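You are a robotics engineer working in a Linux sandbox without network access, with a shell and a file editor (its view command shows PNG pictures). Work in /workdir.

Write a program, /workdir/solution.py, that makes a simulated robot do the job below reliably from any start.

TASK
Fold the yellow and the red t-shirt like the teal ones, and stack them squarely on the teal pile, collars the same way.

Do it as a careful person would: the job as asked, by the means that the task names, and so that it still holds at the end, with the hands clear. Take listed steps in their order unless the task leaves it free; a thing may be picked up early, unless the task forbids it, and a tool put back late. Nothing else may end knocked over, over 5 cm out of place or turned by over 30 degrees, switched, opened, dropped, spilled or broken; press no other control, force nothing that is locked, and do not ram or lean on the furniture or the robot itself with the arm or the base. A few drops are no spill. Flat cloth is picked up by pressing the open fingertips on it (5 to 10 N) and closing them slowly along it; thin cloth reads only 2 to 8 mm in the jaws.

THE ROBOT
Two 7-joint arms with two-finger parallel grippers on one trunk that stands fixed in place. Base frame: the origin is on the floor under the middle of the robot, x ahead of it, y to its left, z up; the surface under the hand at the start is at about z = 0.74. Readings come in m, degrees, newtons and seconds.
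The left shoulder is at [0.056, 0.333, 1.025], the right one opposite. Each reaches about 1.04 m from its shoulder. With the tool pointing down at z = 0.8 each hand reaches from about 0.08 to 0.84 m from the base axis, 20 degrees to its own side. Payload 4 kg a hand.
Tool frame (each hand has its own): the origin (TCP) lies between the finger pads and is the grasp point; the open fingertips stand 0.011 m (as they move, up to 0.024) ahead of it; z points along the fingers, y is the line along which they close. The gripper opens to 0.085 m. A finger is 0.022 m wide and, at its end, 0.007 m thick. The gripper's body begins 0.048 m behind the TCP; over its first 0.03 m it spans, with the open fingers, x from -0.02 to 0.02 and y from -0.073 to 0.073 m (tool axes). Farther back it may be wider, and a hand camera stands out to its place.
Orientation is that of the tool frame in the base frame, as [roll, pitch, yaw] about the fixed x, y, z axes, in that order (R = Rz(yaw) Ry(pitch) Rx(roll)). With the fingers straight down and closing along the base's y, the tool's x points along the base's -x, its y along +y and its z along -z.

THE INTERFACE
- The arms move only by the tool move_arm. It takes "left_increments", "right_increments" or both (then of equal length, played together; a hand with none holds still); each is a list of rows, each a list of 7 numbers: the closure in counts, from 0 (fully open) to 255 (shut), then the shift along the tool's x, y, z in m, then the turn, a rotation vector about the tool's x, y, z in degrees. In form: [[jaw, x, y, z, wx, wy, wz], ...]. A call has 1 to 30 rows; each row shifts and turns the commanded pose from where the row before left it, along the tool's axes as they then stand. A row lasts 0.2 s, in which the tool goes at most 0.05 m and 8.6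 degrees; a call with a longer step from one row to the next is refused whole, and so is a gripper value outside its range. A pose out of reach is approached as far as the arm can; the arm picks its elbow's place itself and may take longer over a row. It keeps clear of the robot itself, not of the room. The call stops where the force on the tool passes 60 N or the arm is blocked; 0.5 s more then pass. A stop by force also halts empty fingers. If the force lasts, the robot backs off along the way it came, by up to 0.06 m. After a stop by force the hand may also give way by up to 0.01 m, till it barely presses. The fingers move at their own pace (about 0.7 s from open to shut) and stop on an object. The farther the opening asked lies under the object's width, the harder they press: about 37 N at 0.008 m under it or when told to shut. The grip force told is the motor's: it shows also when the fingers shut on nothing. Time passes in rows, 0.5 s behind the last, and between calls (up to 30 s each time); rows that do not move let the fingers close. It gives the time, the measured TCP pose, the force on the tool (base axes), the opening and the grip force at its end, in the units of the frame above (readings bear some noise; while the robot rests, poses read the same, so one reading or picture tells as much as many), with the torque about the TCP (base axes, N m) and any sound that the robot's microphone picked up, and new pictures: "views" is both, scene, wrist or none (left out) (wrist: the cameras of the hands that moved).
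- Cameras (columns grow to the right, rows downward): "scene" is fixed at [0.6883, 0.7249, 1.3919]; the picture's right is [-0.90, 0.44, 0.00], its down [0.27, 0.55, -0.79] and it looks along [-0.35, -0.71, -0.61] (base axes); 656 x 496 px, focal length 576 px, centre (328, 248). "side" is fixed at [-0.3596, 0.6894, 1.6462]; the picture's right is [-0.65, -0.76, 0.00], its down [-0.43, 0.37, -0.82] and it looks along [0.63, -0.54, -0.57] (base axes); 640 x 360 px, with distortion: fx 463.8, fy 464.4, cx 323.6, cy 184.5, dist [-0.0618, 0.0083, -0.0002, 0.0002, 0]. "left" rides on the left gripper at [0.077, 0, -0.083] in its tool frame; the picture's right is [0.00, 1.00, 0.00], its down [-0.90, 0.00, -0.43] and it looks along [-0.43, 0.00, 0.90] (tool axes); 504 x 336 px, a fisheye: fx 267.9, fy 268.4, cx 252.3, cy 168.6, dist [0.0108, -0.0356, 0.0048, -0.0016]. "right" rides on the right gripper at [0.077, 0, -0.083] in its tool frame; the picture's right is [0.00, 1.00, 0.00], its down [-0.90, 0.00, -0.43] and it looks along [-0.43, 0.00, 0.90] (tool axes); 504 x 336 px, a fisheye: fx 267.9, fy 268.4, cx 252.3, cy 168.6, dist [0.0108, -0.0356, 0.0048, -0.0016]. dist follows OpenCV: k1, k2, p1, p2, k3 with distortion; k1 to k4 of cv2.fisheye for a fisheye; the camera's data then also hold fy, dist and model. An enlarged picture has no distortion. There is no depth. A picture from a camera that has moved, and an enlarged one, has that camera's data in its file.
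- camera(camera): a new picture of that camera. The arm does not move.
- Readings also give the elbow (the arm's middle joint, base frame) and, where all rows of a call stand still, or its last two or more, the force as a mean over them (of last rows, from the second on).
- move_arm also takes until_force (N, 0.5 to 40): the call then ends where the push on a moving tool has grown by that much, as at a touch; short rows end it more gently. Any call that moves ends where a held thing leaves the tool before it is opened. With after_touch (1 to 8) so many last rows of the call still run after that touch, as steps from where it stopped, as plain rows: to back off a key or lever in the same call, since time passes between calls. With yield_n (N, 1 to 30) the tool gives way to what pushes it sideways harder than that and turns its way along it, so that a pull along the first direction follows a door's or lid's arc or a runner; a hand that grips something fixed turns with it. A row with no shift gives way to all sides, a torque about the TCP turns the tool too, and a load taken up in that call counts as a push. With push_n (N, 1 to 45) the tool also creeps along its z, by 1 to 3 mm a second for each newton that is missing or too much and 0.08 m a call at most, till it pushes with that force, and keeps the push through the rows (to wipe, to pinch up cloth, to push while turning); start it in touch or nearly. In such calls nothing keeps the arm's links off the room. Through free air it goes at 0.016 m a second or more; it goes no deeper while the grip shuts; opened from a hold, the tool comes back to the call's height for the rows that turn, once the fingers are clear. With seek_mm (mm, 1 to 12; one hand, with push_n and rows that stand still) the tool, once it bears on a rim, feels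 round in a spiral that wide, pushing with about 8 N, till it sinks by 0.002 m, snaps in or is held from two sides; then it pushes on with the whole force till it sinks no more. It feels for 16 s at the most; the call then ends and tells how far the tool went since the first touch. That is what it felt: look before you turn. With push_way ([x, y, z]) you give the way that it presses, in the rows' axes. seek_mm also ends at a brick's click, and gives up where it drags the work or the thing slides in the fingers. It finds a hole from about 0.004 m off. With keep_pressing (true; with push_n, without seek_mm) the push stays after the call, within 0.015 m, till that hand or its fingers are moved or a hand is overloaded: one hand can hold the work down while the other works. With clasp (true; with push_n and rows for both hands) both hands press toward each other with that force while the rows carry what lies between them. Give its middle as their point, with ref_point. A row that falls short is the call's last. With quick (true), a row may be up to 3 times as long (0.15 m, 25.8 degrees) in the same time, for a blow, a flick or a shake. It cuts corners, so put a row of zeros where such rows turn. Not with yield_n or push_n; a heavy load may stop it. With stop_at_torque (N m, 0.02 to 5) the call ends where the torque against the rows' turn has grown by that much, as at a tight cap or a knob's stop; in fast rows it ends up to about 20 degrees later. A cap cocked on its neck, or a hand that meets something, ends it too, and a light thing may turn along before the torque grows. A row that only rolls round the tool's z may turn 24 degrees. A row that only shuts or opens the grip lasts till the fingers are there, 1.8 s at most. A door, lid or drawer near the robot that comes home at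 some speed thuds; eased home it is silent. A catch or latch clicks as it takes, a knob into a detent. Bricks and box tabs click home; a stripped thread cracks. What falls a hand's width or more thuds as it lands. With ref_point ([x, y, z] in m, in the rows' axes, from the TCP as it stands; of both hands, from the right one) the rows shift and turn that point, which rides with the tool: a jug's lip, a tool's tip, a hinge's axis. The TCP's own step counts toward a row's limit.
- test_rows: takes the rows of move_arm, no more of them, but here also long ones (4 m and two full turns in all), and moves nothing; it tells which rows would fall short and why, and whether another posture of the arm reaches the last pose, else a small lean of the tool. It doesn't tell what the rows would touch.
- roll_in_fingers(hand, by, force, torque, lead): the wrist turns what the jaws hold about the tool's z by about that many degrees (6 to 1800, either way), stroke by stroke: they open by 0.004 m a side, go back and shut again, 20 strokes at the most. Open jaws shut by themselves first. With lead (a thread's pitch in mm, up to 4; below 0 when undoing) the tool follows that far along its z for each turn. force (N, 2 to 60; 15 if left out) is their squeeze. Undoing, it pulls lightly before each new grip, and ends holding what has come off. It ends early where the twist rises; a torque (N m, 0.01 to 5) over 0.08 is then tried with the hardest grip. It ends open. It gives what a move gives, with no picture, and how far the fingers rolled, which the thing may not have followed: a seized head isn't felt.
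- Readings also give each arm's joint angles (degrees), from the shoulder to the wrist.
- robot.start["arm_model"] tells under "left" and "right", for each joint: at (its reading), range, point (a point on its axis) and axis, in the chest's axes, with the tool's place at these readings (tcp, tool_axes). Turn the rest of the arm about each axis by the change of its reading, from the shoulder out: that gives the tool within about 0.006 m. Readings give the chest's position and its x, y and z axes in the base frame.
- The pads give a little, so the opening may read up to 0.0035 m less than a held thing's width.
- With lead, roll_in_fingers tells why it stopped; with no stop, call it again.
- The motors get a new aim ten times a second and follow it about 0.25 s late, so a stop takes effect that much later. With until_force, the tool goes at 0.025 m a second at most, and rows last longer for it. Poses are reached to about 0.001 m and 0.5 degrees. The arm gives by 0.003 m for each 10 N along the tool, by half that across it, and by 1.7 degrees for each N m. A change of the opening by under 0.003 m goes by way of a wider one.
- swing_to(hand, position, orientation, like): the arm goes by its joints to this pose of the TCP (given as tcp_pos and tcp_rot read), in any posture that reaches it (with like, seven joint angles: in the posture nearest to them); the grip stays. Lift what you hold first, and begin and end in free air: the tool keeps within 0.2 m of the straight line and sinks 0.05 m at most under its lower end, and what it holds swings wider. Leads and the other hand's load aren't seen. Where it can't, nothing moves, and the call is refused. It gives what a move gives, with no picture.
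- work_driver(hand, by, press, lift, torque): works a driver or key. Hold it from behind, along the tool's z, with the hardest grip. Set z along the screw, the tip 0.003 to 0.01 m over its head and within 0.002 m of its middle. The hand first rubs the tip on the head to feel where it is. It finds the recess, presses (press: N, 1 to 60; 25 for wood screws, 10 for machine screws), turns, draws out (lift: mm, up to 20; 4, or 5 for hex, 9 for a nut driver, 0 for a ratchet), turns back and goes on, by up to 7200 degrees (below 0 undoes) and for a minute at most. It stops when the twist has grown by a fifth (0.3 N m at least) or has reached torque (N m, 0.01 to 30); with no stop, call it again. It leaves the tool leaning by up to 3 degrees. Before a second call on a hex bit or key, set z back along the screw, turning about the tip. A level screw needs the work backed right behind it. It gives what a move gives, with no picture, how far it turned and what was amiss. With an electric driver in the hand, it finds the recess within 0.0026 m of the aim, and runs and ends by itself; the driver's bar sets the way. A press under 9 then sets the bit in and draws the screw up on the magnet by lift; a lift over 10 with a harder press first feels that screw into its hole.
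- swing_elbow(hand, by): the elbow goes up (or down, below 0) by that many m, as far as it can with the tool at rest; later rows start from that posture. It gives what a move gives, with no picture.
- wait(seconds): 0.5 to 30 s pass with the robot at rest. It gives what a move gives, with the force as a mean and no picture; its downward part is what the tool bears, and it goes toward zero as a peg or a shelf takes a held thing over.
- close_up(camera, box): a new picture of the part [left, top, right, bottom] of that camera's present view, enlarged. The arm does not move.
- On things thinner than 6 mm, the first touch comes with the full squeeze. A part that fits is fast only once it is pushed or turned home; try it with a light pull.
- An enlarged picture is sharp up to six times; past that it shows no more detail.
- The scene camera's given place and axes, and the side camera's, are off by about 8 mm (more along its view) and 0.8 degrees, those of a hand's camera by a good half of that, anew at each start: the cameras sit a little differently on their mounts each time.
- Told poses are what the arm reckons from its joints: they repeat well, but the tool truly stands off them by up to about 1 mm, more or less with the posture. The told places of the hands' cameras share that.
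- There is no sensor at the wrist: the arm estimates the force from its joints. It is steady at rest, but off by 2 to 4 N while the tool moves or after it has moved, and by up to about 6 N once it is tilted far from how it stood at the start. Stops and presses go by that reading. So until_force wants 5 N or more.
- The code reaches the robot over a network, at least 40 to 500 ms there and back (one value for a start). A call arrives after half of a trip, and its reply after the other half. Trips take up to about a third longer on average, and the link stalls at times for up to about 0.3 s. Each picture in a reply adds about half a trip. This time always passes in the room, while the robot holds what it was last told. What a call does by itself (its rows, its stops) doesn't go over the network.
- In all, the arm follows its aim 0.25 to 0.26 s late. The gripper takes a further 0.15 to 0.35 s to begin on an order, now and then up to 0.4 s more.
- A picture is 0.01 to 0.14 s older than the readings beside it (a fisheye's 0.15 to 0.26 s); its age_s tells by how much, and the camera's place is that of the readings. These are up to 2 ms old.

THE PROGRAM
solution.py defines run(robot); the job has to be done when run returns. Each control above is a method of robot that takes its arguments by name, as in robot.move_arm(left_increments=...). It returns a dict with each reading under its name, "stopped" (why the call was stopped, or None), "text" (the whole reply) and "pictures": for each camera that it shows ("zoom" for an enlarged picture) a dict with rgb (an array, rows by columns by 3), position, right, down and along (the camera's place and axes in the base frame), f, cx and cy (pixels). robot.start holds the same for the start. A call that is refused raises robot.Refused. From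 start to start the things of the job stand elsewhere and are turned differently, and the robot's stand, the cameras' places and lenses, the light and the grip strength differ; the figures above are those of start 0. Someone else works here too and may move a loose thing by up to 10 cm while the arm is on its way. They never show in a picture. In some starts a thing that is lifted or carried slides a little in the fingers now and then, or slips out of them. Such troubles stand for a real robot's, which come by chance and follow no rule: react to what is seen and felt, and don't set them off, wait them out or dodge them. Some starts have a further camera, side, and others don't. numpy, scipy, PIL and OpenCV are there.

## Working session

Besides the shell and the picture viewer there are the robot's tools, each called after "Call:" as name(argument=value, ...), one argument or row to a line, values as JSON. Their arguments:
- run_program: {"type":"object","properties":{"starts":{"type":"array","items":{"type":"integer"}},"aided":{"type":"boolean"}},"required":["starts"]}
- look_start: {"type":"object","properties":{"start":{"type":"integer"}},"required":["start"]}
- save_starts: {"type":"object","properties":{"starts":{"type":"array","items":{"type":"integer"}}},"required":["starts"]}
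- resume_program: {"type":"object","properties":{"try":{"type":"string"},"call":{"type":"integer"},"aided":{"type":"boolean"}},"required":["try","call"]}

Start 0 reads:
time: 0.0
left_tcp_pos: [0.4433, 0.3149, 1.0763]
left_tcp_rot: [-180.0, 0.1, -179.9]
left_contact_force: [0.0, 0.0, 0.0]
left_wrist_torque: [0.0, 0.0, 0.0]
left_gripper_width: 0.0851
left_grasp_force: 0.1
left_joint angles: [-49.9, 31.9, -86.1, 88.2, 31.9, 89.4, 144.1]
left_elbow: [0.191, 0.5041, 1.3851]
right_tcp_pos: [0.455, -0.064, 1.0895]
right_tcp_rot: [180.0, 0.0, 180.0]
right_contact_force: [0.0, 0.0, 0.0]
right_wrist_torque: [0.0, 0.0, 0.0]
right_gripper_width: 0.0851
right_grasp_force: 0.1
right_joint angles: [23.4, 23.8, -17.0, 69.4, 6.8, 87.7, 140.7]
right_elbow: [0.2161, -0.2681, 1.4111]
chest position: [0.0002, 0.0001, 1.0247]
chest axes: [[1.0, 0.0, 0.0], [0.0, 1.0, 0.0], [0.0, 0.0, 1.0]]
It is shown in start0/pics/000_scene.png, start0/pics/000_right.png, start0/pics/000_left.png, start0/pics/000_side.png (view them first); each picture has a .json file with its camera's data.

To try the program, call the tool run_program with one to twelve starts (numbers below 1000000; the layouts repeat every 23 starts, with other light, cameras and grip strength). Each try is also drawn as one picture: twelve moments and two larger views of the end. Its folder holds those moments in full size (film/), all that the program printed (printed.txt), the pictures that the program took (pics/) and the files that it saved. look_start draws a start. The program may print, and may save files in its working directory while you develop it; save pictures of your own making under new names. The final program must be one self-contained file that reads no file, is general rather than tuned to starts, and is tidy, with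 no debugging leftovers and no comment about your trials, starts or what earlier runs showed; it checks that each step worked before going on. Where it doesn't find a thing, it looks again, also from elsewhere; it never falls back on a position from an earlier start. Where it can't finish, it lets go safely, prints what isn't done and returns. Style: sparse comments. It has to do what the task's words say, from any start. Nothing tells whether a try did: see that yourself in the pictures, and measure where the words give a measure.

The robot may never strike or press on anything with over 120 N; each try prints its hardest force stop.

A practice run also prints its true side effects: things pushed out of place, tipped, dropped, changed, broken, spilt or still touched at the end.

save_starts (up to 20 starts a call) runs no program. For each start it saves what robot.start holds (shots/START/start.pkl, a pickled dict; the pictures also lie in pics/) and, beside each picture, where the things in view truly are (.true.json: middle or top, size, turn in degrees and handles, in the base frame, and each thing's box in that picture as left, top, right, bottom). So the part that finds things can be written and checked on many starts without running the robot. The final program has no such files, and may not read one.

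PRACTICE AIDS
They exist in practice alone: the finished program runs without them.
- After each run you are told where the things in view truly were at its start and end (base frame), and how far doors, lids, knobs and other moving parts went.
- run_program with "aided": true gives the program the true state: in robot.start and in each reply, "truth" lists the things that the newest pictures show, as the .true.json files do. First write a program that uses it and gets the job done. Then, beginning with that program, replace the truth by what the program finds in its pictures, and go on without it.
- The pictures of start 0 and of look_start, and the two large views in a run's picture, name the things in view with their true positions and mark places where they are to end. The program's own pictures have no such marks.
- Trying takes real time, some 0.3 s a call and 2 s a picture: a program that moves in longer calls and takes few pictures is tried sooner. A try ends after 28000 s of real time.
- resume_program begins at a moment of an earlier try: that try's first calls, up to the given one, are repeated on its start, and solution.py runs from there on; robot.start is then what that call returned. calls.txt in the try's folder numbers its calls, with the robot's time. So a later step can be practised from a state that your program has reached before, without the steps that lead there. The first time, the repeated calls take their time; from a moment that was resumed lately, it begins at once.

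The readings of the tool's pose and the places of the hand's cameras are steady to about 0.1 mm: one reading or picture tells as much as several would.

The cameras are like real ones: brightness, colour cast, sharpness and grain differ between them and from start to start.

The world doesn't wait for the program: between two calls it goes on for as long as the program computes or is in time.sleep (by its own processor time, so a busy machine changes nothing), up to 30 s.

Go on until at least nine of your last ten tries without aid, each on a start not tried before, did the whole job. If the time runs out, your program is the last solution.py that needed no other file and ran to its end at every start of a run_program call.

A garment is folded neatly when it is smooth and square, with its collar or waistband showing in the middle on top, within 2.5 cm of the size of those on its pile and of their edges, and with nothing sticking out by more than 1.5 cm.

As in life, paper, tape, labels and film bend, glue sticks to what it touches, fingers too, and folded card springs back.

```bash
cd /workdir; ls -laR . | head -60; cat start0/pics/000_scene.json; nproc; free -g; python3 -c "import numpy, scipy, cv2; print(numpy.__version__, scipy.__version__, cv2.__version__)"
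```

```text
.:
total 16
drwxr-xr-x  4 agent agent 4096 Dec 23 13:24 .
drwxr-xr-x 22 root  root  4096 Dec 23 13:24 ..
drwxr-xr-x  2 agent agent 4096 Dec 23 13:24 pics
drwxr-xr-x  3 agent agent 4096 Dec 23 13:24 start0

./pics:
total 8
drwxr-xr-x 2 agent agent 4096 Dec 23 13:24 .
drwxr-xr-x 4 agent agent 4096 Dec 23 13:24 ..

./start0:
total 12
drwxr-xr-x 3 agent agent 4096 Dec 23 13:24 .
drwxr-xr-x 4 agent agent 4096 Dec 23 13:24 ..
drwxr-xr-x 2 agent agent 4096 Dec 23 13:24 pics

./start0/pics:
total 1220
drwxr-xr-x 2 agent agent   4096 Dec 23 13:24 .
drwxr-xr-x 3 agent agent   4096 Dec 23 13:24 ..
-rw-r--r-- 1 agent agent    273 Jan  1  1970 000_left.json
-rw-r--r-- 1 agent agent 224567 Jan  1  1970 000_left.png
-rw-r--r-- 1 agent agent    267 Jan  1  1970 000_right.json
-rw-r--r-- 1 agent agent 230303 Jan  1  1970 000_right.png
-rw-r--r-- 1 agent agent    197 Jan  1  1970 000_scene.json
-rw-r--r-- 1 agent agent 479504 Jan  1  1970 000_scene.png
-rw-r--r-- 1 agent agent    279 Jan  1  1970 000_side.json
-rw-r--r-- 1 agent agent 280888 Jan  1  1970 000_side.png
{"position": [0.6883, 0.7249, 1.3919], "right": [-0.8975, 0.441, 0.0], "down": [0.2701, 0.5497, -0.7904], "along": [-0.3486, -0.7094, -0.6125], "f": 576.0, "cx": 328.0, "cy": 248.0, "age_s": 0.111}2
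               total        used        free      shared  buff/cache   available
Mem:               3           0           3           0           0           3
Swap:              0           0           0
2.3.5 1.16.1 4.12.0
```

View /workdir/start0/pics/000_scene.png

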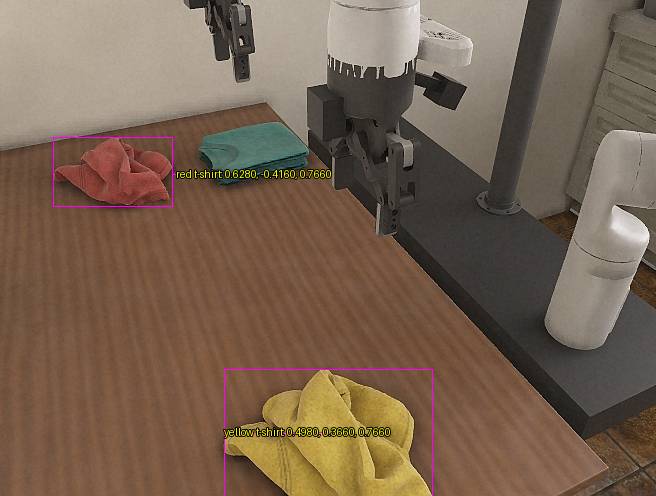

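View /workdir/start0/pics/000_right.png

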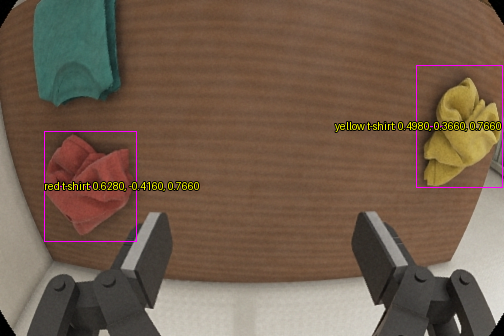

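View /workdir/start0/pics/000_left.png

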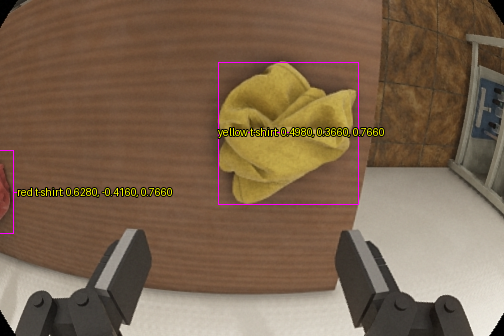

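View /workdir/start0/pics/000_side.png

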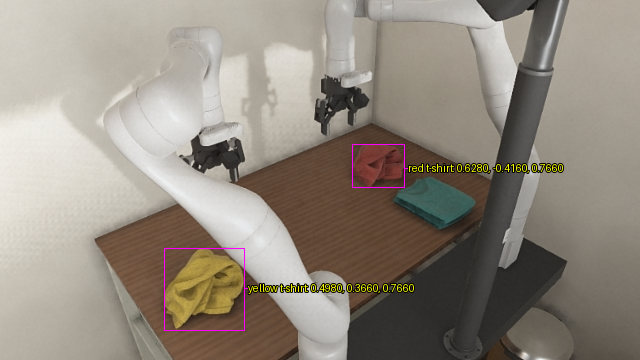

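Call:
save_starts(
  starts=[0,1,2,3,4,5,6,7,8,9,10,11],
)

```text
shots/0: start.pkl, pics/000_scene.true.json, pics/000_right.true.json, pics/000_left.true.json, pics/000_side.true.json
shots/1: start.pkl, pics/000_scene.true.json, pics/000_right.true.json, pics/000_left.true.json, pics/000_side.true.json
shots/2: start.pkl, pics/000_scene.true.json, pics/000_right.true.json, pics/000_left.true.json, pics/000_side.true.json
shots/3: start.pkl, pics/000_scene.true.json, pics/000_right.true.json, pics/000_left.true.json, pics/000_side.true.json
shots/4: start.pkl, pics/000_scene.true.json, pics/000_right.true.json, pics/000_left.true.json, pics/000_side.true.json
shots/5: start.pkl, pics/000_scene.true.json, pics/000_right.true.json, pics/000_left.true.json, pics/000_side.true.json
shots/6: start.pkl, pics/000_scene.true.json, pics/000_right.true.json, pics/000_left.true.json, pics/000_side.true.json
shots/7: start.pkl, pics/000_scene.true.json, pics/000_right.true.json, pics/000_left.true.json, pics/000_side.true.json
shots/8: start.pkl, pics/000_scene.true.json, pics/000_right.true.json, pics/000_left.true.json, pics/000_side.true.json
shots/9: start.pkl, pics/000_scene.true.json, pics/000_right.true.json, pics/000_left.true.json, pics/000_side.true.json
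shots/10: start.pkl, pics/000_scene.true.json, pics/000_right.true.json, pics/000_left.true.json, pics/000_side.true.json
shots/11: start.pkl, pics/000_scene.true.json, pics/000_right.true.json, pics/000_left.true.json, pics/000_side.true.json
```

```bash
cd /workdir; ls -R shots | head -40; pip list 2>/dev/null; which gcc g++ cc clang; python3 --version
```

```text
shots:
0
1
10
11
2
3
4
5
6
7
8
9

shots/0:
pics
start.pkl

shots/0/pics:
000_left.json
000_left.png
000_left.true.json
000_right.json
000_right.png
000_right.true.json
000_scene.json
000_scene.png
000_scene.true.json
000_side.json
000_side.png
000_side.true.json

shots/1:
pics
start.pkl

shots/1/pics:
000_left.json
000_left.png
000_left.true.json
Python 3.13.15which: no gcc in (/usr/local/sbin:/usr/local/bin:/usr/sbin:/usr/bin:/sbin:/bin)
which: no g++ in (/usr/local/sbin:/usr/local/bin:/usr/sbin:/usr/bin:/sbin:/bin)
which: no cc in (/usr/local/sbin:/usr/local/bin:/usr/sbin:/usr/bin:/sbin:/bin)
which: no clang in (/usr/local/sbin:/usr/local/bin:/usr/sbin:/usr/bin:/sbin:/bin)
```

```bash
cd /workdir; cat shots/0/pics/*.true.json; echo; python3 -c "
import pickle
d=pickle.load(open('shots/0/start.pkl','rb'))
for k,v in d.items():
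    if k=='pictures':
        for c,p in v.items(): print(c,{a:(b if a!='rgb' else b.shape) for a,b in p.items()})
    else: print(k,v)
"; python3 -c "help('modules')" 2>/dev/null | head -100
```

```text
{"time_s": 0.0, "things": [{"name": "yellow t-shirt", "centre": [0.498, 0.366, 0.766], "corners": [[0.381, 0.368, 0.745], [0.46, 0.273, 0.771], [0.619, 0.306, 0.747], [0.5, 0.48, 0.748]], "top_z": 0.813, "own_corners": [[0.517, 0.364, 0.741], [0.469, 0.41, 0.741], [0.437, 0.438, 0.745], [0.583, 0.314, 0.741]], "lies_open": 0.24, "neck": [0.466, 0.476, 0.741], "box": [218, 62, 358, 204]}, {"name": "red t-shirt", "centre": [0.628, -0.416, 0.766], "corners": [[0.511, -0.417, 0.745], [0.586, -0.508, 0.763], [0.751, -0.472, 0.747], [0.626, -0.301, 0.748]], "top_z": 0.813, "own_corners": [[0.647, -0.417, 0.741], [0.597, -0.373, 0.741], [0.564, -0.345, 0.745], [0.714, -0.465, 0.741]], "lies_open": 0.24, "neck": [0.591, -0.307, 0.741], "box": [-33, 150, 13, 233]}]}{"time_s": 0.0, "things": [{"name": "yellow t-shirt", "centre": [0.498, 0.366, 0.766], "corners": [[0.381, 0.368, 0.745], [0.46, 0.273, 0.771], [0.619, 0.306, 0.747], [0.5, 0.48, 0.748]], "top_z": 0.813, "own_corners": [[0.517, 0.364, 0.741], [0.469, 0.41, 0.741], [0.437, 0.438, 0.745], [0.583, 0.314, 0.741]], "lies_open": 0.24, "neck": [0.466, 0.476, 0.741], "box": [416, 65, 502, 187]}, {"name": "red t-shirt", "centre": [0.628, -0.416, 0.766], "corners": [[0.511, -0.417, 0.745], [0.586, -0.508, 0.763], [0.751, -0.472, 0.747], [0.626, -0.301, 0.748]], "top_z": 0.813, "own_corners": [[0.647, -0.417, 0.741], [0.597, -0.373, 0.741], [0.564, -0.345, 0.745], [0.714, -0.465, 0.741]], "lies_open": 0.24, "neck": [0.591, -0.307, 0.741], "box": [44, 131, 136, 241]}]}{"time_s": 0.0, "things": [{"name": "yellow t-shirt", "centre":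 [0.498, 0.366, 0.766], "corners": [[0.381, 0.368, 0.745], [0.46, 0.273, 0.771], [0.619, 0.306, 0.747], [0.5, 0.48, 0.748]], "top_z": 0.813, "own_corners": [[0.517, 0.364, 0.741], [0.469, 0.41, 0.741], [0.437, 0.438, 0.745], [0.583, 0.314, 0.741]], "lies_open": 0.24, "neck": [0.466, 0.476, 0.741], "box": [224, 369, 432, 496]}, {"name": "red t-shirt", "centre": [0.628, -0.416, 0.766], "corners": [[0.511, -0.417, 0.745], [0.586, -0.508, 0.763], [0.751, -0.472, 0.747], [0.626, -0.301, 0.748]], "top_z": 0.813, "own_corners": [[0.647, -0.417, 0.741], [0.597, -0.373, 0.741], [0.564, -0.345, 0.745], [0.714, -0.465, 0.741]], "lies_open": 0.24, "neck": [0.591, -0.307, 0.741], "box": [53, 137, 172, 206]}]}{"time_s": 0.0, "things": [{"name": "yellow t-shirt", "centre": [0.498, 0.366, 0.766], "corners": [[0.381, 0.368, 0.745], [0.46, 0.273, 0.771], [0.619, 0.306, 0.747], [0.5, 0.48, 0.748]], "top_z": 0.813, "own_corners": [[0.517, 0.364, 0.741], [0.469, 0.41, 0.741], [0.437, 0.438, 0.745], [0.583, 0.314, 0.741]], "lies_open": 0.24, "neck": [0.466, 0.476, 0.741], "box": [164, 248, 244, 330]}, {"name": "red t-shirt", "centre": [0.628, -0.416, 0.766], "corners": [[0.511, -0.417, 0.745], [0.586, -0.508, 0.763], [0.751, -0.472, 0.747], [0.626, -0.301, 0.748]], "top_z": 0.813, "own_corners": [[0.647, -0.417, 0.741], [0.597, -0.373, 0.741], [0.564, -0.345, 0.745], [0.714, -0.465, 0.741]], "lies_open": 0.24, "neck": [0.591, -0.307, 0.741], "box": [352, 144, 404, 187]}]}
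stopped None
text time: 0.0
left_tcp_pos: [0.4433, 0.3149, 1.0763]
left_tcp_rot: [-180.0, 0.1, -179.9]
left_contact_force: [0.0, 0.0, 0.0]
left_wrist_torque: [0.0, 0.0, 0.0]
left_gripper_width: 0.0851
left_grasp_force: 0.1
left_joint angles: [-49.9, 31.9, -86.1, 88.2, 31.9, 89.4, 144.1]
left_elbow: [0.191, 0.5041, 1.3851]
right_tcp_pos: [0.455, -0.064, 1.0895]
right_tcp_rot: [180.0, 0.0, 180.0]
right_contact_force: [0.0, 0.0, 0.0]
right_wrist_torque: [0.0, 0.0, 0.0]
right_gripper_width: 0.0851
right_grasp_force: 0.1
right_joint angles: [23.4, 23.8, -17.0, 69.4, 6.8, 87.7, 140.7]
right_elbow: [0.2161, -0.2681, 1.4111]
chest position: [0.0002, 0.0001, 1.0247]
chest axes: [[1.0, 0.0, 0.0], [0.0, 1.0, 0.0], [0.0, 0.0, 1.0]]
time 0.0
left_tcp_pos [0.4433, 0.3149, 1.0763]
left_tcp_rot [-180.0, 0.1, -179.9]
left_contact_force [0.0, 0.0, 0.0]
left_wrist_torque [0.0, 0.0, 0.0]
left_gripper_width 0.0851
left_grasp_force 0.1
left_joint angles [-49.9, 31.9, -86.1, 88.2, 31.9, 89.4, 144.1]
left_elbow [0.191, 0.5041, 1.3851]
right_tcp_pos [0.455, -0.064, 1.0895]
right_tcp_rot [180.0, 0.0, 180.0]
right_contact_force [0.0, 0.0, 0.0]
right_wrist_torque [0.0, 0.0, 0.0]
right_gripper_width 0.0851
right_grasp_force 0.1
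right_joint angles [23.4, 23.8, -17.0, 69.4, 6.8, 87.7, 140.7]
right_elbow [0.2161, -0.2681, 1.4111]
chest position [0.0002, 0.0001, 1.0247]
chest axes [[1.0, 0.0, 0.0], [0.0, 1.0, 0.0], [0.0, 0.0, 1.0]]
scene {'position': array([0.6883, 0.7249, 1.3919]), 'right': array([-0.8975,  0.441 ,  0.    ]), 'down': array([ 0.2701,  0.5497, -0.7904]), 'along': array([-0.3486, -0.7094, -0.6125]), 'f': 576.0, 'cx': 328.0, 'cy': 248.0, 'age_s': 0.111, 'rgb': (496, 656, 3)}
right {'position': array([ 0.3784, -0.0645,  1.1732]), 'right': array([-0.e+00,  1.e+00,  2.e-04]), 'down': array([0.9024, 0.    , 0.4307]), 'along': array([ 4.307e-01,  2.000e-04, -9.024e-01]), 'f': 267.9, 'cx': 252.3, 'cy': 168.6, 'fy': 268.4, 'dist': array([ 0.0108, -0.0356,  0.0048, -0.0016]), 'model': 'fisheye', 'age_s': 0.196, 'rgb': (336, 504, 3)}
left {'position': array([0.3673, 0.3135, 1.1593]), 'right': array([-9.e-04,  1.e+00, -1.e-04]), 'down': array([9.019e-01, 9.000e-04, 4.321e-01]), 'along': array([ 4.321e-01,  2.000e-04, -9.019e-01]), 'f': 267.9, 'cx': 252.3, 'cy': 168.6, 'fy': 268.4, 'dist': array([ 0.0108, -0.0356,  0.0048, -0.0016]), 'model': 'fisheye', 'age_s': 0.202, 'rgb': (336, 504, 3)}
side {'position': array([-0.3596,  0.6894,  1.6462]), 'right': array([-0.6519, -0.7583,  0.    ]), 'down': array([-0.4286,  0.3685, -0.8249]), 'along': array([ 0.6255, -0.5378, -0.5652]), 'f': 463.8, 'cx': 323.6, 'cy': 184.5, 'fy': 464.4, 'dist': array([-0.0618,  0.0083, -0.0002,  0.0002,  0.    ]), 'model': 'radial', 'age_s': 0.097, 'rgb': (360, 640, 3)}
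arm_model {'left': {'at': [-49.93, 31.95, -86.11, 88.17, 31.9, 89.41, 144.14], 'range': [[-175.0, 175.0], [-126.0, 126.0], [-175.0, 175.0], [2.0, 145.0], [-175.0, 175.0], [-117.0, 117.0], [-175.0, 175.0]], 'point': [[0.06, 0.33, -0.1284], [0.0559, 0.3335, 0.0], [0.1227, 0.4228, 0.1785], [0.1912, 0.5035, 0.3604], [0.3571, 0.3772, 0.3619], [0.4429, 0.3151, 0.361], [0.443, 0.3149, 0.1935]], 'axis': [[0.0, 0.0, -1.0], [-0.7653, 0.6437, 0.0], [0.3406, 0.4049, 0.8486], [0.4931, 0.6915, -0.5279], [0.811, -0.585, -0.0088], [0.585, 0.811, 0.0007], [0.0017, -0.0003, -1.0]], 'slides': [False, False, False, False, False, False, False], 'tcp': [0.4433, 0.3148, 0.0515], 'tool_axes': [[-1.0, -0.001, -0.0017], [-0.001, 1.0, -0.0003], [0.0017, -0.0003, -1.0]]}, 'right': {'at': [23.42, 23.78, -17.03, 69.43, 6.8, 87.74, 140.68], 'range': [[-175.0, 175.0], [-126.0, 126.0], [-175.0, 175.0], [2.0, 145.0], [-175.0, 175.0], [-117.0, 117.0], [-175.0, 175.0]], 'point': [[0.06, -0.33, -0.1284], [0.0621, -0.3349, 0.0], [0.1425, -0.3071, 0.1925], [0.2163, -0.2684, 0.3858], [0.3734, -0.1315, 0.3783], [0.4551, -0.0642, 0.3741], [0.455, -0.0641, 0.2067]], 'axis': [[0.0, 0.0, 1.0], [-0.3975, 0.9176, 0.0], [-0.37, -0.1603, -0.9151], [-0.626, 0.7708, 0.1181], [-0.7727, -0.6336, 0.0395], [-0.6341, 0.7733, -0.0002], [-0.0001, 0.0002, 1.0]], 'slides': [False, False, False, False, False, False, False], 'tcp': [0.4551, -0.0641, 0.0646], 'tool_axes': [[-1.0, -0.0005, -0.0001], [-0.0005, 1.0, -0.0002], [0.0001, -0.0002, -1.0]]}}

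Please wait a moment while I gather a list of all available modules...

OpenGL              _stat               fcntl               readline
PIL                 _statistics         filecmp             reprlib
__future__          _string             fileinput           resource
__hello__           _strptime           fnmatch             rlcompleter
__phello__          _struct             fractions           robot_link
_abc                _suggestions        fsspec              runpy
_aix_support        _symtable           ftplib              sched
_android_support    _sysconfig          functools           scipy
_apple_support      _sysconfigdata__linux_x86_64-linux-gnu gc                  secrets
_ast                _testbuffer         genericpath         select
_asyncio            _testcapi           getopt              selectors
_bisect             _testclinic         getpass             shelve
_blake2             _testclinic_limited gettext             shlex
_bz2                _testexternalinspection glfw                shutil
_codecs             _testimportmultiple glob                signal
_codecs_cn          _testinternalcapi   graphlib            site
_codecs_hk          _testlimitedcapi    grp                 smtplib
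_codecs_iso2022     _testmultiphase     gzip                socket
_codecs_jp          _testsinglephase    hashlib             socketserver
_codecs_kr          _thread             heapq               sqlite3
_codecs_tw          _threading_local    hmac                sre_compile
_collections        _tokenize           html                sre_constants
_collections_abc    _tracemalloc        http                sre_parse
_colorize           _typing             idlelib             ssl
_compat_pickle      _uuid               imaplib             stat
_compression        _warnings           importlib           statistics
_contextvars        _weakref            importlib_resources string
_csv                _weakrefset         inspect             stringprep
_ctypes             _xxtestfuzz         io                  struct
_ctypes_test        _zoneinfo           ipaddress           subprocess
_curses             abc                 itertools           symtable
_curses_panel       absl                json                sys
_datetime           antigravity         keyword             sysconfig
_dbm                argparse            linecache           syslog
_decimal            array               locale              tabnanny
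_elementtree        ast                 logging             tarfile
_functools          asyncio             lzma                tempfile
_gdbm               atexit              mailbox             termios
_hashlib            base64              marshal             test
_heapq              bdb                 math                textwrap
_imp                binascii            mimetypes           this
_interpchannels     bisect              mmap                threading
_interpqueues       builtins            modulefinder        time
_interpreters       bz2                 mujoco              timeit
_io                 cProfile            multiprocessing     tkinter
_ios_support        calendar            netrc               token
_json               cmath               ntpath              tokenize
_locale             cmd                 nturl2path          tomllib
_lsprof             code                numbers             trace
_lzma               codecs              numpy               traceback
_markupbase         codeop              opcode              tracemalloc
_md5                collections         operator            tty
_multibytecodec     colorsys            optparse            turtle
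_multiprocessing    compileall          os                  turtledemo
_opcode             concurrent          pathlib             types
_opcode_metadata    configparser        pdb                 typing
_operator           contextlib          pickle              typing_extensions
_osx_support        contextvars         pickletools         unicodedata
_pickle             copy                pkgutil             unittest
_posixshmem         copyreg             platform            urllib
_posixsubprocess    csv                 plistlib            uuid
_py_abc             ctypes              poplib              venv
_pydatetime         curses              posix               warnings
_pydecimal          cv2                 posixpath           wave
_pyio               dataclasses         pprint              weakref
_pylong             datetime            profile             webbrowser
_pyrepl             dbm                 pstats              wsgiref
_queue              decimal             pty                 xml
_random             difflib             pwd                 xmlrpc
_sha1               dis                 py_compile          xxlimited
_sha2               doctest             pyclbr              xxlimited_35
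_sha3               email               pydoc               xxsubtype
_signal             encodings           pydoc_data          zipapp
_sitebuiltins       ensurepip           pyexpat             zipfile
_socket             enum                queue               zipimport
_sqlite3            errno               quopri              zipp
_sre                etils               random              zlib
_ssl                faulthandler        re                  zoneinfo

Enter any module name to get more help.  Or, type "modules spam" to search
for modules whose name or summary contain the string "spam".
```

```bash
cd /workdir; mkdir -p tmp; cat > montage.py <<'E'
import sys,cv2,numpy as np
def montage(files,out,cols=3,w=520,labels=None):
    ims=[]
    for i,f in enumerate(files):
        im=cv2.imread(f) if isinstance(f,str) else f
        if im is None: continue
        im=cv2.resize(im,(w,int(im.shape[0]*w/im.shape[1])),interpolation=cv2.INTER_AREA if im.shape[1]>w else cv2.INTER_CUBIC)
        lab=labels[i] if labels else (f[-34:] if isinstance(f,str) else str(i))
        cv2.putText(im,lab,(3,14),0,0.45,(0,0,0),3);cv2.putText(im,lab,(3,14),0,0.45,(255,255,255),1)
        ims.append(im)
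    rows=[]
    for i in range(0,len(ims),cols):
        r=ims[i:i+cols];h=max(a.shape[0] for a in r)
        R=np.zeros((h,w*cols,3),np.uint8)
        for j,a in enumerate(r): R[:a.shape[0],j*w:(j+1)*w]=a
        rows.append(R)
    cv2.imwrite(out,np.vstack(rows))
if __name__=='__main__':
    montage(sys.argv[4:],sys.argv[1],int(sys.argv[2]),int(sys.argv[3]))
E
python3 montage.py tmp/m.png 4 480 $(for i in 0 1 2 3 4 5 6 7 8 9 10 11; do echo shots/$i/pics/000_scene.png; done); python3 montage.py tmp/m2.png 4 480 $(for i in 0 1 2 3 4 5 6 7 8 9 10 11; do echo shots/$i/pics/000_right.png; done)
```

```text
(no output)
```

View /workdir/tmp/m.png

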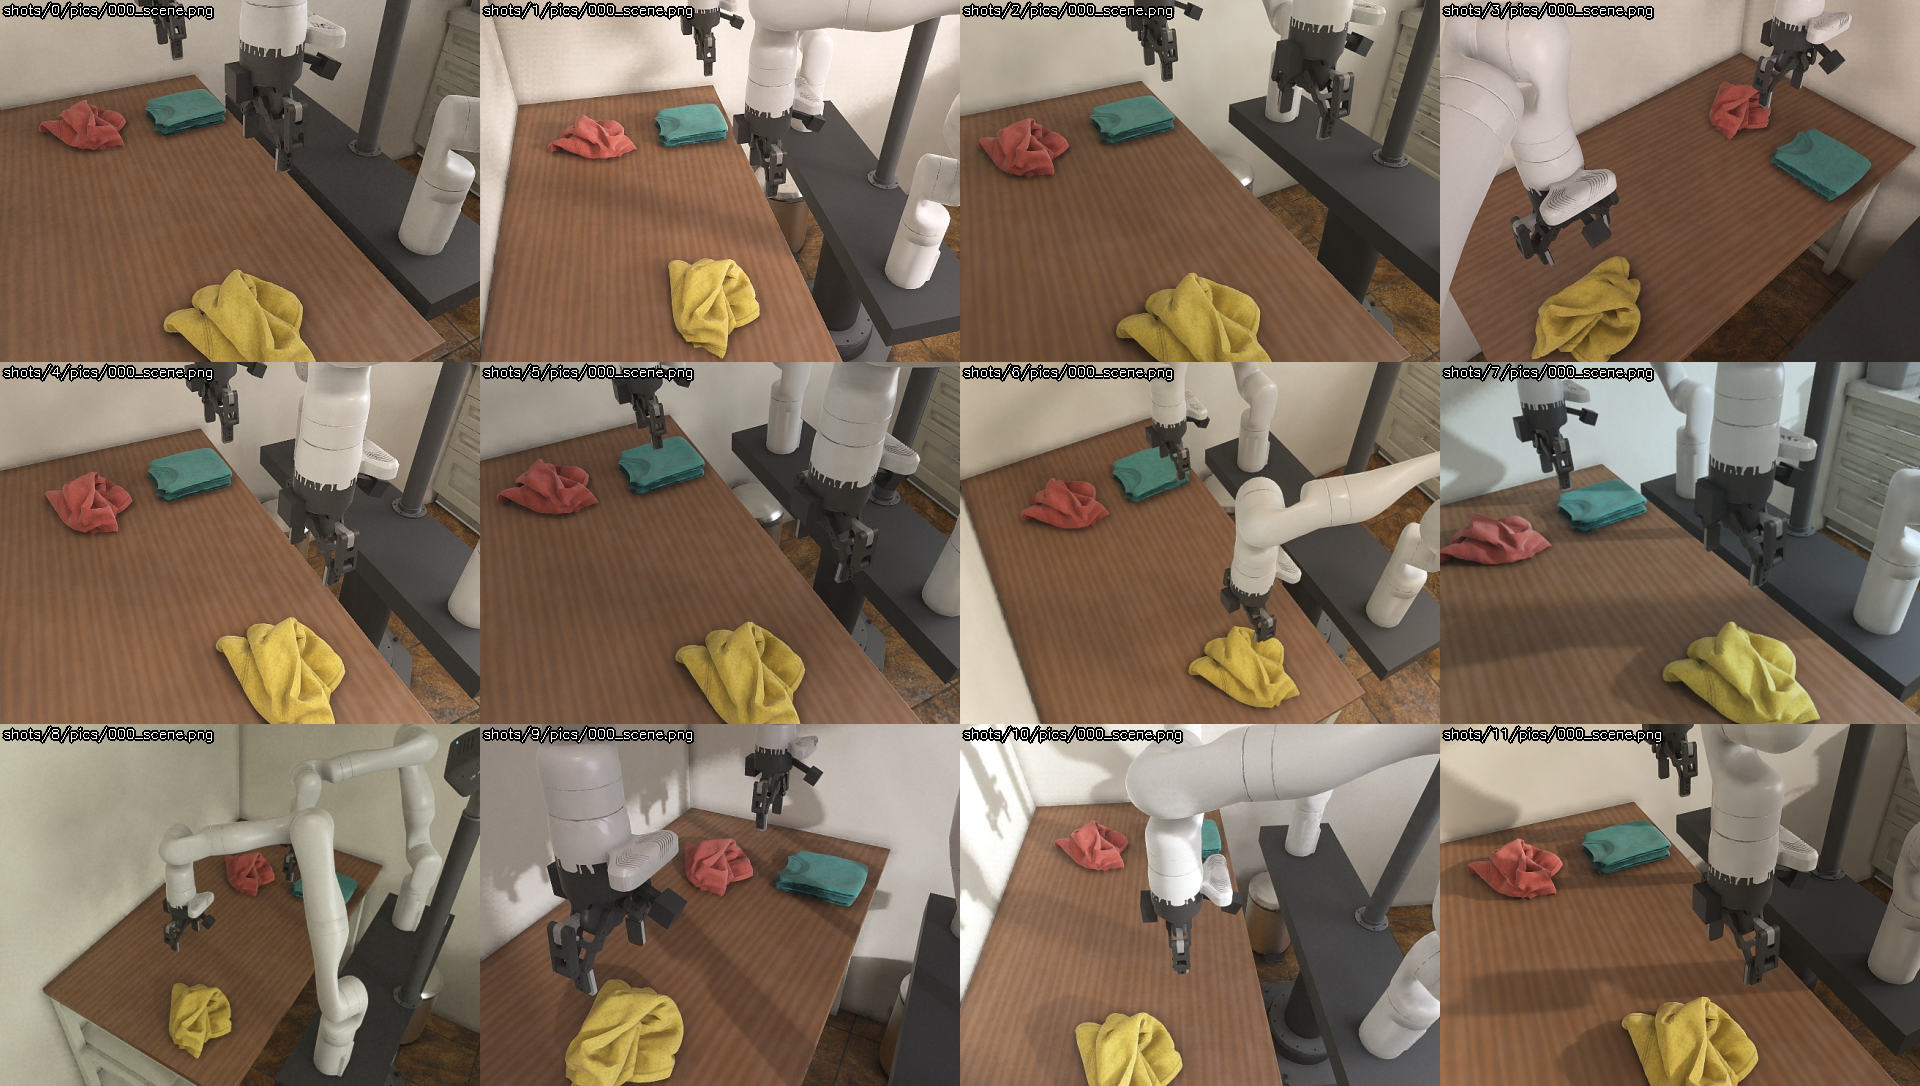

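View /workdir/tmp/m2.png

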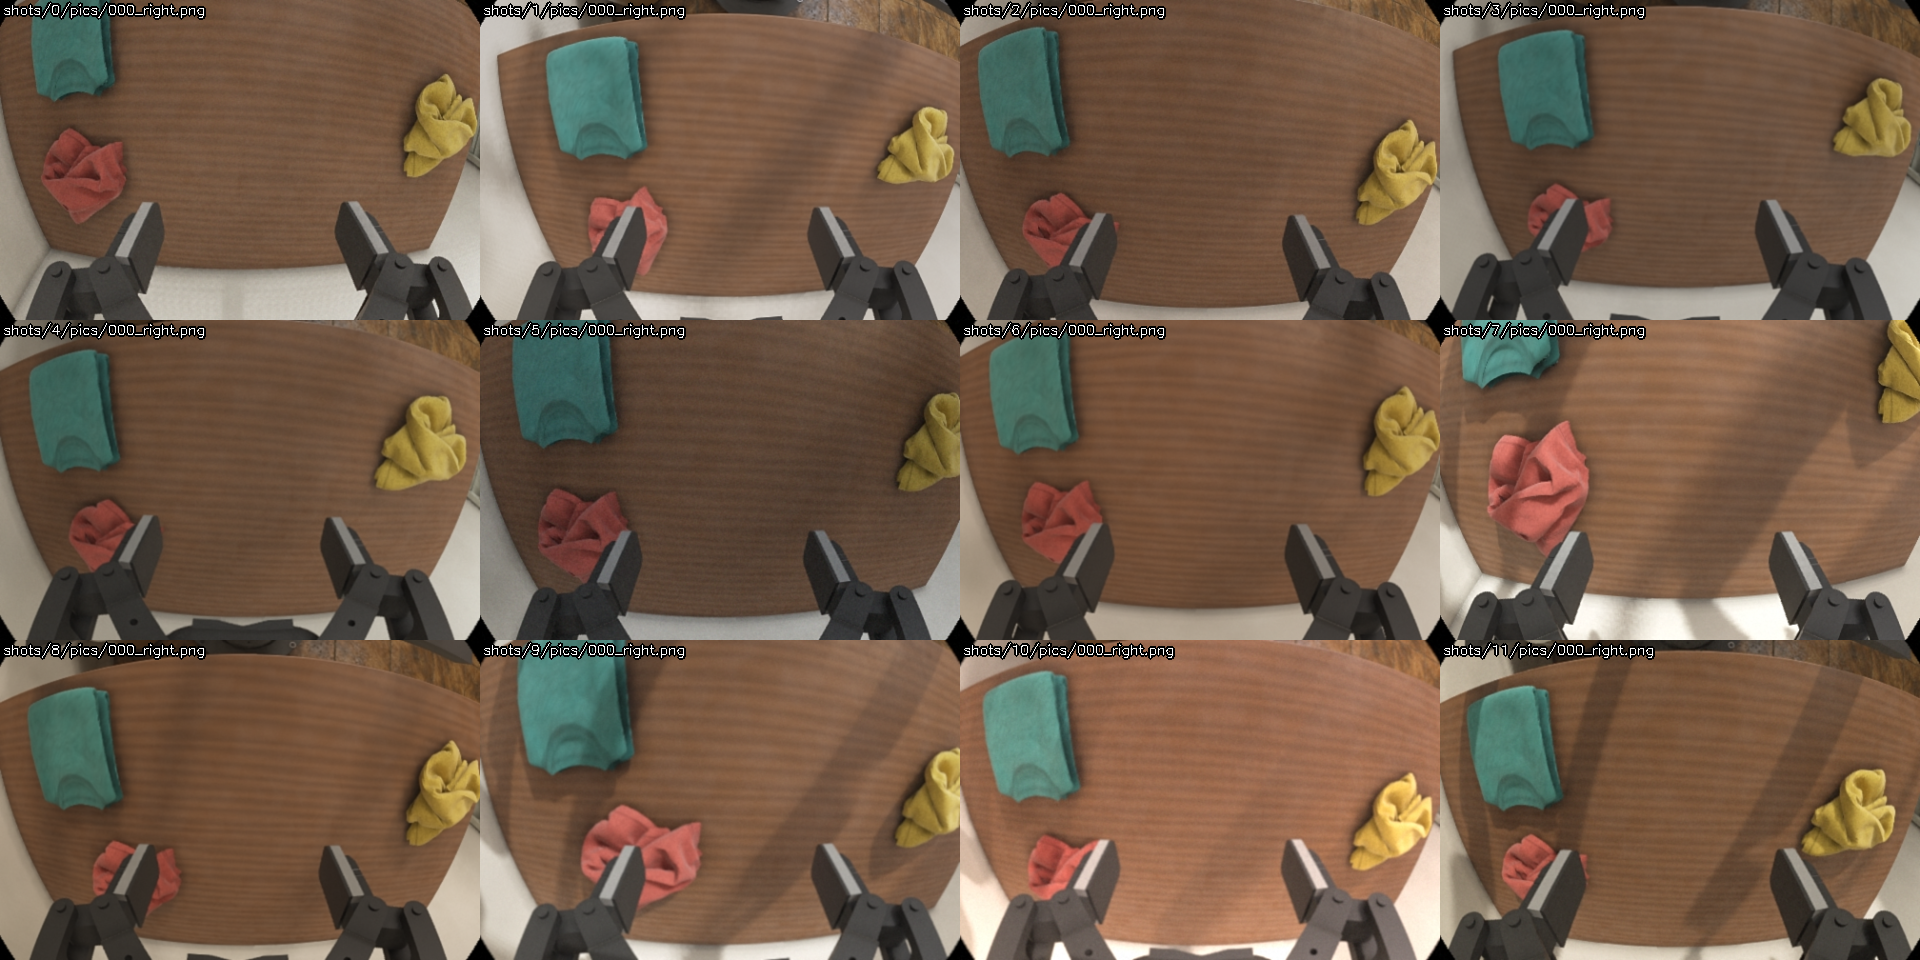

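Call:
save_starts(
  starts=[12,13,14,15,16,17,18,19,20,21,22],
)

```text
shots/12: start.pkl, pics/000_scene.true.json, pics/000_right.true.json, pics/000_left.true.json, pics/000_side.true.json
shots/13: start.pkl, pics/000_scene.true.json, pics/000_right.true.json, pics/000_left.true.json, pics/000_side.true.json
shots/14: start.pkl, pics/000_scene.true.json, pics/000_right.true.json, pics/000_left.true.json, pics/000_side.true.json
shots/15: start.pkl, pics/000_scene.true.json, pics/000_right.true.json, pics/000_left.true.json, pics/000_side.true.json
shots/16: start.pkl, pics/000_scene.true.json, pics/000_right.true.json, pics/000_left.true.json, pics/000_side.true.json
shots/17: start.pkl, pics/000_scene.true.json, pics/000_right.true.json, pics/000_left.true.json, pics/000_side.true.json
shots/18: start.pkl, pics/000_scene.true.json, pics/000_right.true.json, pics/000_left.true.json, pics/000_side.true.json
shots/19: start.pkl, pics/000_scene.true.json, pics/000_right.true.json, pics/000_left.true.json, pics/000_side.true.json
shots/20: start.pkl, pics/000_scene.true.json, pics/000_right.true.json, pics/000_left.true.json, pics/000_side.true.json
shots/21: start.pkl, pics/000_scene.true.json, pics/000_right.true.json, pics/000_left.true.json, pics/000_side.true.json
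shots/22: start.pkl, pics/000_scene.true.json, pics/000_right.true.json, pics/000_left.true.json, pics/000_side.true.json
```

```bash
cd /workdir; python3 - <<'E'
import json,numpy as np,pickle,glob
for s in range(23):
    T={}
    for f in glob.glob(f'shots/{s}/pics/*.true.json'):
        for t in json.load(open(f))['things']: T[t['name']]=t
    d=pickle.load(open(f'shots/{s}/start.pkl','rb'))
    out=[]
    for n,t in T.items():
        c=np.array(t['centre']);k=np.array(t['neck'])-c
        out.append(f"{n[:3]} {c} ang {np.degrees(np.arctan2(k[1],k[0])):.0f} r {np.hypot(k[0],k[1]):.3f} open {t['lies_open']}")
    p=d['pictures']
    print(s,*out,'scene',p['scene']['position'].round(2),p['scene']['f'],p['scene']['rgb'].shape,p['scene'].get('model'),'side' in p,p['left']['rgb'].shape,p['left']['f'],p['left'].get('model'),d['chest position'])
E
cat > solution.py <<'E'
import numpy as np, time, pickle
from scipy.spatial.transform import Rotation as Rot
def rows_to(st,hand,p,R,jaw,n):
    p0=np.array(st[hand+'_tcp_pos']);R0=Rot.from_euler('xyz',st[hand+'_tcp_rot'],degrees=True)
    rv=(R0.inv()*R).as_rotvec()/n;out=[]
    for i in range(n):
        Ri=R0*Rot.from_rotvec(rv*i)
        out.append([jaw,*Ri.inv().apply((np.array(p)-p0)/n).tolist(),*np.degrees(rv).tolist()])
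    return out
def run(robot):
    st=robot.start
    D=Rot.from_matrix(np.diag([-1.,1,-1]))
    V=D*Rot.from_euler('y',25.5,degrees=True)
    log=[]
    t=time.time()
    st=robot.move_arm(left_increments=rows_to(st,'left',[0.58,0.36,1.0],V,0,12),right_increments=rows_to(st,'right',[0.45,-0.42,0.98],V,0,12),views='both')
    print(st['text'],time.time()-t);log.append(st)
    for h in('left','right'):
        t=time.time();z=robot.close_up(camera=h,box=[126,40,378,292]);print(z['text'],time.time()-t,{k:(v if k!='rgb' else v.shape) for k,v in z['pictures']['zoom'].items()});log.append(z)
    t=time.time()
    st=robot.move_arm(left_increments=rows_to(st,'left',[0.45,0.45,1.1],V,0,16),right_increments=rows_to(st,'right',[0.6,0.0,1.3],V,0,16),views='both')
    print(st['text'],time.time()-t);log.append(st)
    t=time.time();z=robot.close_up(camera='right',box=[0,0,504,336]);print(z['text'],time.time()-t,{k:(v if k!='rgb' else v.shape) for k,v in z['pictures']['zoom'].items()});log.append(z)
    t=time.time();z=robot.close_up(camera='scene',box=[190,110,320,200]);print(z['text'],time.time()-t,{k:(v if k!='rgb' else v.shape) for k,v in z['pictures']['zoom'].items()});log.append(z)
    pickle.dump(log,open('log.pkl','wb'))
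E
```

```text
0 yel [0.498 0.366 0.766] ang 106 r 0.115 open 0.24 red [ 0.628 -0.416  0.766] ang 109 r 0.115 open 0.24 scene [0.69 0.72 1.39] 576.0 (496, 656, 3) None True (336, 504, 3) 267.9 fisheye [0.0002, 0.0001, 1.0247]Traceback (most recent call last):
  File "<stdin>", line 9, in <module>
KeyError: 'neck'
```

Call:
run_program(
  starts=[0],
  aided=true,
)

```text
start 0: the program ran to its end; ended at 9 s after 6 calls; force stops 0; side effects: none; picture: runs/003_start0/film.png
truly, at the start (base frame, m): yellow t-shirt middle [0.498, 0.366, 0.766], its own corners (two of the hem, then the upper outer ends) [[0.517, 0.364, 0.741], [0.469, 0.41, 0.741], [0.437, 0.438, 0.745], [0.583, 0.314, 0.741]], the middle of its top edge [0.466, 0.476, 0.741], 24% lying open; red t-shirt middle [0.628, -0.416, 0.766], its own corners (two of the hem, then the upper outer ends) [[0.647, -0.417, 0.741], [0.597, -0.373, 0.741], [0.564, -0.345, 0.745], [0.714, -0.465, 0.741]], the middle of its top edge [0.591, -0.307, 0.741], 24% lying open
truly, at the end (base frame, m): yellow t-shirt middle [0.498, 0.366, 0.766], its own corners (two of the hem, then the upper outer ends) [[0.517, 0.364, 0.741], [0.469, 0.41, 0.741], [0.437, 0.438, 0.745], [0.583, 0.314, 0.741]], the middle of its top edge [0.466, 0.476, 0.741], 24% lying open; red t-shirt middle [0.628, -0.416, 0.766], its own corners (two of the hem, then the upper outer ends) [[0.647, -0.417, 0.741], [0.597, -0.373, 0.741], [0.564, -0.345, 0.745], [0.714, -0.465, 0.741]], the middle of its top edge [0.591, -0.307, 0.741], 24% lying open; folded teal t-shirt middle [0.335, -0.385, 0.771], turned -89.0 degrees; folded teal t-shirt middle [0.345, -0.381, 0.75], turned -91.0 degrees
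ht joints allow a turn about the tool's z of: [360.0, -30.0]
chest position: [0.0002, 0.0001, 1.0247]
chest axes: [[1.0, 0.0, 0.0], [0.0, 1.0, 0.0], [0.0, 0.0, 1.0]] 4.4094719886779785
1.69 times; it has an f, cx and cy of its own 0.9778451919555664 {'position': array([0.5468, 0.3585, 1.1083]), 'right': array([ 1.0e-04,  1.0e+00, -1.2e-03]), 'down': array([ 1.e+00, -1.e-04,  9.e-04]), 'along': array([ 9.0e-04, -1.2e-03, -1.0e+00]), 'f': 451.6, 'cx': 252.5, 'cy': 258.0, 'age_s': 0.185, 'rgb': (504, 504, 3)}
1.69 times; it has an f, cx and cy of its own 0.9142255783081055 {'position': array([ 0.4165, -0.4201,  1.0893]), 'right': array([ 0.0012,  1.    , -0.0039]), 'down': array([ 1.    , -0.0012,  0.0029]), 'along': array([ 0.0029, -0.0039, -1.    ]), 'f': 451.6, 'cx': 252.5, 'cy': 258.0, 'age_s': 0.193, 'rgb': (504, 504, 3)}
time: 7.3
left_tcp_pos: [0.5313, 0.3933, 1.0371]
left_tcp_rot: [-179.9, -25.4, 180.0]
left_contact_force: [-1.4, 0.2, -0.3]
left_wrist_torque: [-0.19, -0.11, -0.03]
left_gripper_width: 0.0851
left_grasp_force: 0.1
left_joint angles: [-16.3, 46.9, -28.2, 46.8, 18.2, 115.3, 175.7]
left_elbow: [0.3511, 0.421, 1.3149]
right_tcp_pos: [0.5002, -0.2782, 1.0892]
right_tcp_rot: [179.9, -25.0, -180.0]
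right_contact_force: [1.1, -0.2, -1.4]
right_wrist_torque: [0.14, 0.46, -0.01]
right_gripper_width: 0.0851
right_grasp_force: 0.0
right_joint angles: [1.1, 38.5, -9.5, 49.2, 1.8, 117.3, 170.6]
right_elbow: [0.3211, -0.3308, 1.355]
right hand out of reach, approached as far as the arm can: row 6 (row 6: joint 6 at its end (1 is at the shoulder); short by 0.02 m and 0.0 degrees)
left joints allow a turn about the tool's z of: [0.0, -360.0]
right joints allow a turn about the tool's z of: [350.0, -10.0]
chest position: [0.0002, 0.0001, 1.0247]
chest axes: [[1.0, 0.0, 0.0], [0.0, 1.0, 0.0], [0.0, 0.0, 1.0]] 3.719616413116455
0.44 times; it has an f, cx and cy of its own 1.2139496803283691 {'position': array([ 0.4659, -0.2785,  1.1974]), 'right': array([0.001 , 1.    , 0.0022]), 'down': array([ 1.   , -0.001,  0.008]), 'along': array([ 0.008 ,  0.0022, -1.    ]), 'f': 117.5, 'cx': 251.8, 'cy': 251.8, 'age_s': 0.212, 'rgb': (504, 504, 3)}
5.05 times; it has an f, cx and cy of its own 0.7196066379547119 {'position': array([0.6883, 0.7249, 1.3919]), 'right': array([-0.8975,  0.441 ,  0.    ]), 'down': array([ 0.2701,  0.5497, -0.7904]), 'along': array([-0.3486, -0.7094, -0.6125]), 'f': 2906.5, 'cx': 696.4, 'cy': 717.3, 'age_s': 0.108, 'rgb': (496, 656, 3)}
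```

```bash
cd /workdir; ls -R runs; cat runs/003_start0/calls.txt; head -30 runs/003_start0/printed.txt; python3 montage.py tmp/m.png 3 640 runs/003_start0/pics/00[1-9]*.png; cat shots/1/pics/000_scene.true.json
```

```text
runs:
003_start0

runs/003_start0:
calls.txt
film
film.png
log.pkl
pics
printed.txt
solution.py

runs/003_start0/film:
00_0s.png
01_0s.png
02_4s.png
03_4s.png
04_4s.png
05_4s.png
06_7s.png
07_7s.png
08_7s.png
09_7s.png
10_9s.png
11_9s.png

runs/003_start0/pics:
000_left.json
000_left.png
000_right.json
000_right.png
000_scene.json
000_scene.png
000_side.json
000_side.png
001_left.json
001_left.png
001_right.json
001_right.png
001_scene.json
001_scene.png
002_zoom.json
002_zoom.png
003_zoom.json
003_zoom.png
004_left.json
004_left.png
004_right.json
004_right.png
004_scene.json
004_scene.png
005_zoom.json
005_zoom.png
006_zoom.json
006_zoom.png
1 3.6 s move_arm
2 4.2 s close_up
3 4.6 s close_up
4 7.3 s move_arm
5 7.9 s close_up
6 8.3 s close_up
time: 3.6
left_tcp_pos: [0.5796, 0.3597, 1.0003]
left_tcp_rot: [-179.8, -25.5, 179.9]
left_contact_force: [0.1, 1.1, 0.1]
left_wrist_torque: [-0.3, -0.02, 0.05]
left_gripper_width: 0.0851
left_grasp_force: 0.1
left_joint angles: [-8.9, 55.4, -23.3, 34.5, 16.9, 117.6, 175.4]
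left_elbow: [0.4001, 0.3889, 1.2662]
right_tcp_pos: [0.4504, -0.4207, 0.9805]
right_tcp_rot: [-179.8, -25.3, 179.8]
right_contact_force: [0.8, 1.4, 0.2]
right_wrist_torque: [-0.03, 0.4, 0.16]
right_gripper_width: 0.0851
right_grasp_force: 0.0
right_joint angles: [-27.0, 38.0, -31.1, 75.8, 17.6, 96.7, 175.2]
right_elbow: [0.286, -0.452, 1.358]
left joints allow a turn about the tool's z of: [0.0, -360.0]
right joints allow a turn about the tool's z of: [360.0, -30.0]
chest position: [0.0002, 0.0001, 1.0247]
chest axes: [[1.0, 0.0, 0.0], [0.0, 1.0, 0.0], [0.0, 0.0, 1.0]] 4.4094719886779785
1.69 times; it has an f, cx and cy of its own 0.9778451919555664 {'position': array([0.5468, 0.3585, 1.1083]), 'right': array([ 1.0e-04,  1.0e+00, -1.2e-03]), 'down': array([ 1.e+00, -1.e-04,  9.e-04]), 'along': array([ 9.0e-04, -1.2e-03, -1.0e+00]), 'f': 451.6, 'cx': 252.5, 'cy': 258.0, 'age_s': 0.185, 'rgb': (504, 504, 3)}
1.69 times; it has an f, cx and cy of its own 0.9142255783081055 {'position': array([ 0.4165, -0.4201,  1.0893]), 'right': array([ 0.0012,  1.    , -0.0039]), 'down': array([ 1.    , -0.0012,  0.0029]), 'along': array([ 0.0029, -0.0039, -1.    ]), 'f': 451.6, 'cx': 252.5, 'cy': 258.0, 'age_s': 0.193, 'rgb': (504, 504, 3)}
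time: 7.3
left_tcp_pos: [0.5313, 0.3933, 1.0371]
left_tcp_rot: [-179.9, -25.4, 180.0]
left_contact_force: [-1.4, 0.2, -0.3]
left_wrist_torque: [-0.19, -0.11, -0.03]
left_gripper_width: 0.0851
left_grasp_force: 0.1
{"time_s": 0.0, "things": [{"name": "yellow t-shirt", "centre": [0.526, 0.305, 0.766], "corners": [[0.443, 0.247, 0.771], [0.595, 0.188, 0.747], [0.59, 0.399, 0.748], [0.43, 0.371, 0.745]], "top_z": 0.813, "own_corners": [[0.541, 0.293, 0.741], [0.526, 0.358, 0.741], [0.515, 0.399, 0.745], [0.568, 0.215, 0.741]], "lies_open": 0.24, "neck": [0.559, 0.415, 0.741], "box": [257, 354, 382, 491]}, {"name": "red t-shirt", "centre": [0.749, -0.368, 0.766], "corners": [[0.649, -0.43, 0.745], [0.768, -0.467, 0.771], [0.883, -0.352, 0.747], [0.688, -0.271, 0.748]], "top_z": 0.813, "own_corners": [[0.765, -0.359, 0.741], [0.7, -0.347, 0.741], [0.658, -0.34, 0.745], [0.848, -0.366, 0.741]], "lies_open": 0.24, "neck": [0.661, -0.294, 0.741], "box": [93, 157, 215, 218]}, {"name": "folded teal t-shirt", "centre": [0.435, -0.385, 0.771], "size": [0.189, 0.229, 0.021], "yaw": -89.0, "tilt": 0, "foot_top_z": [0.761, 0.782], "box": [238, 142, 339, 193]}, {"name": "folded teal t-shirt", "centre": [0.445, -0.381, 0.75], "size": [0.189, 0.229, 0.021], "yaw": -91.0, "tilt": 0, "foot_top_z": [0.738, 0.762], "box": [238, 166, 336, 202]}]}
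```

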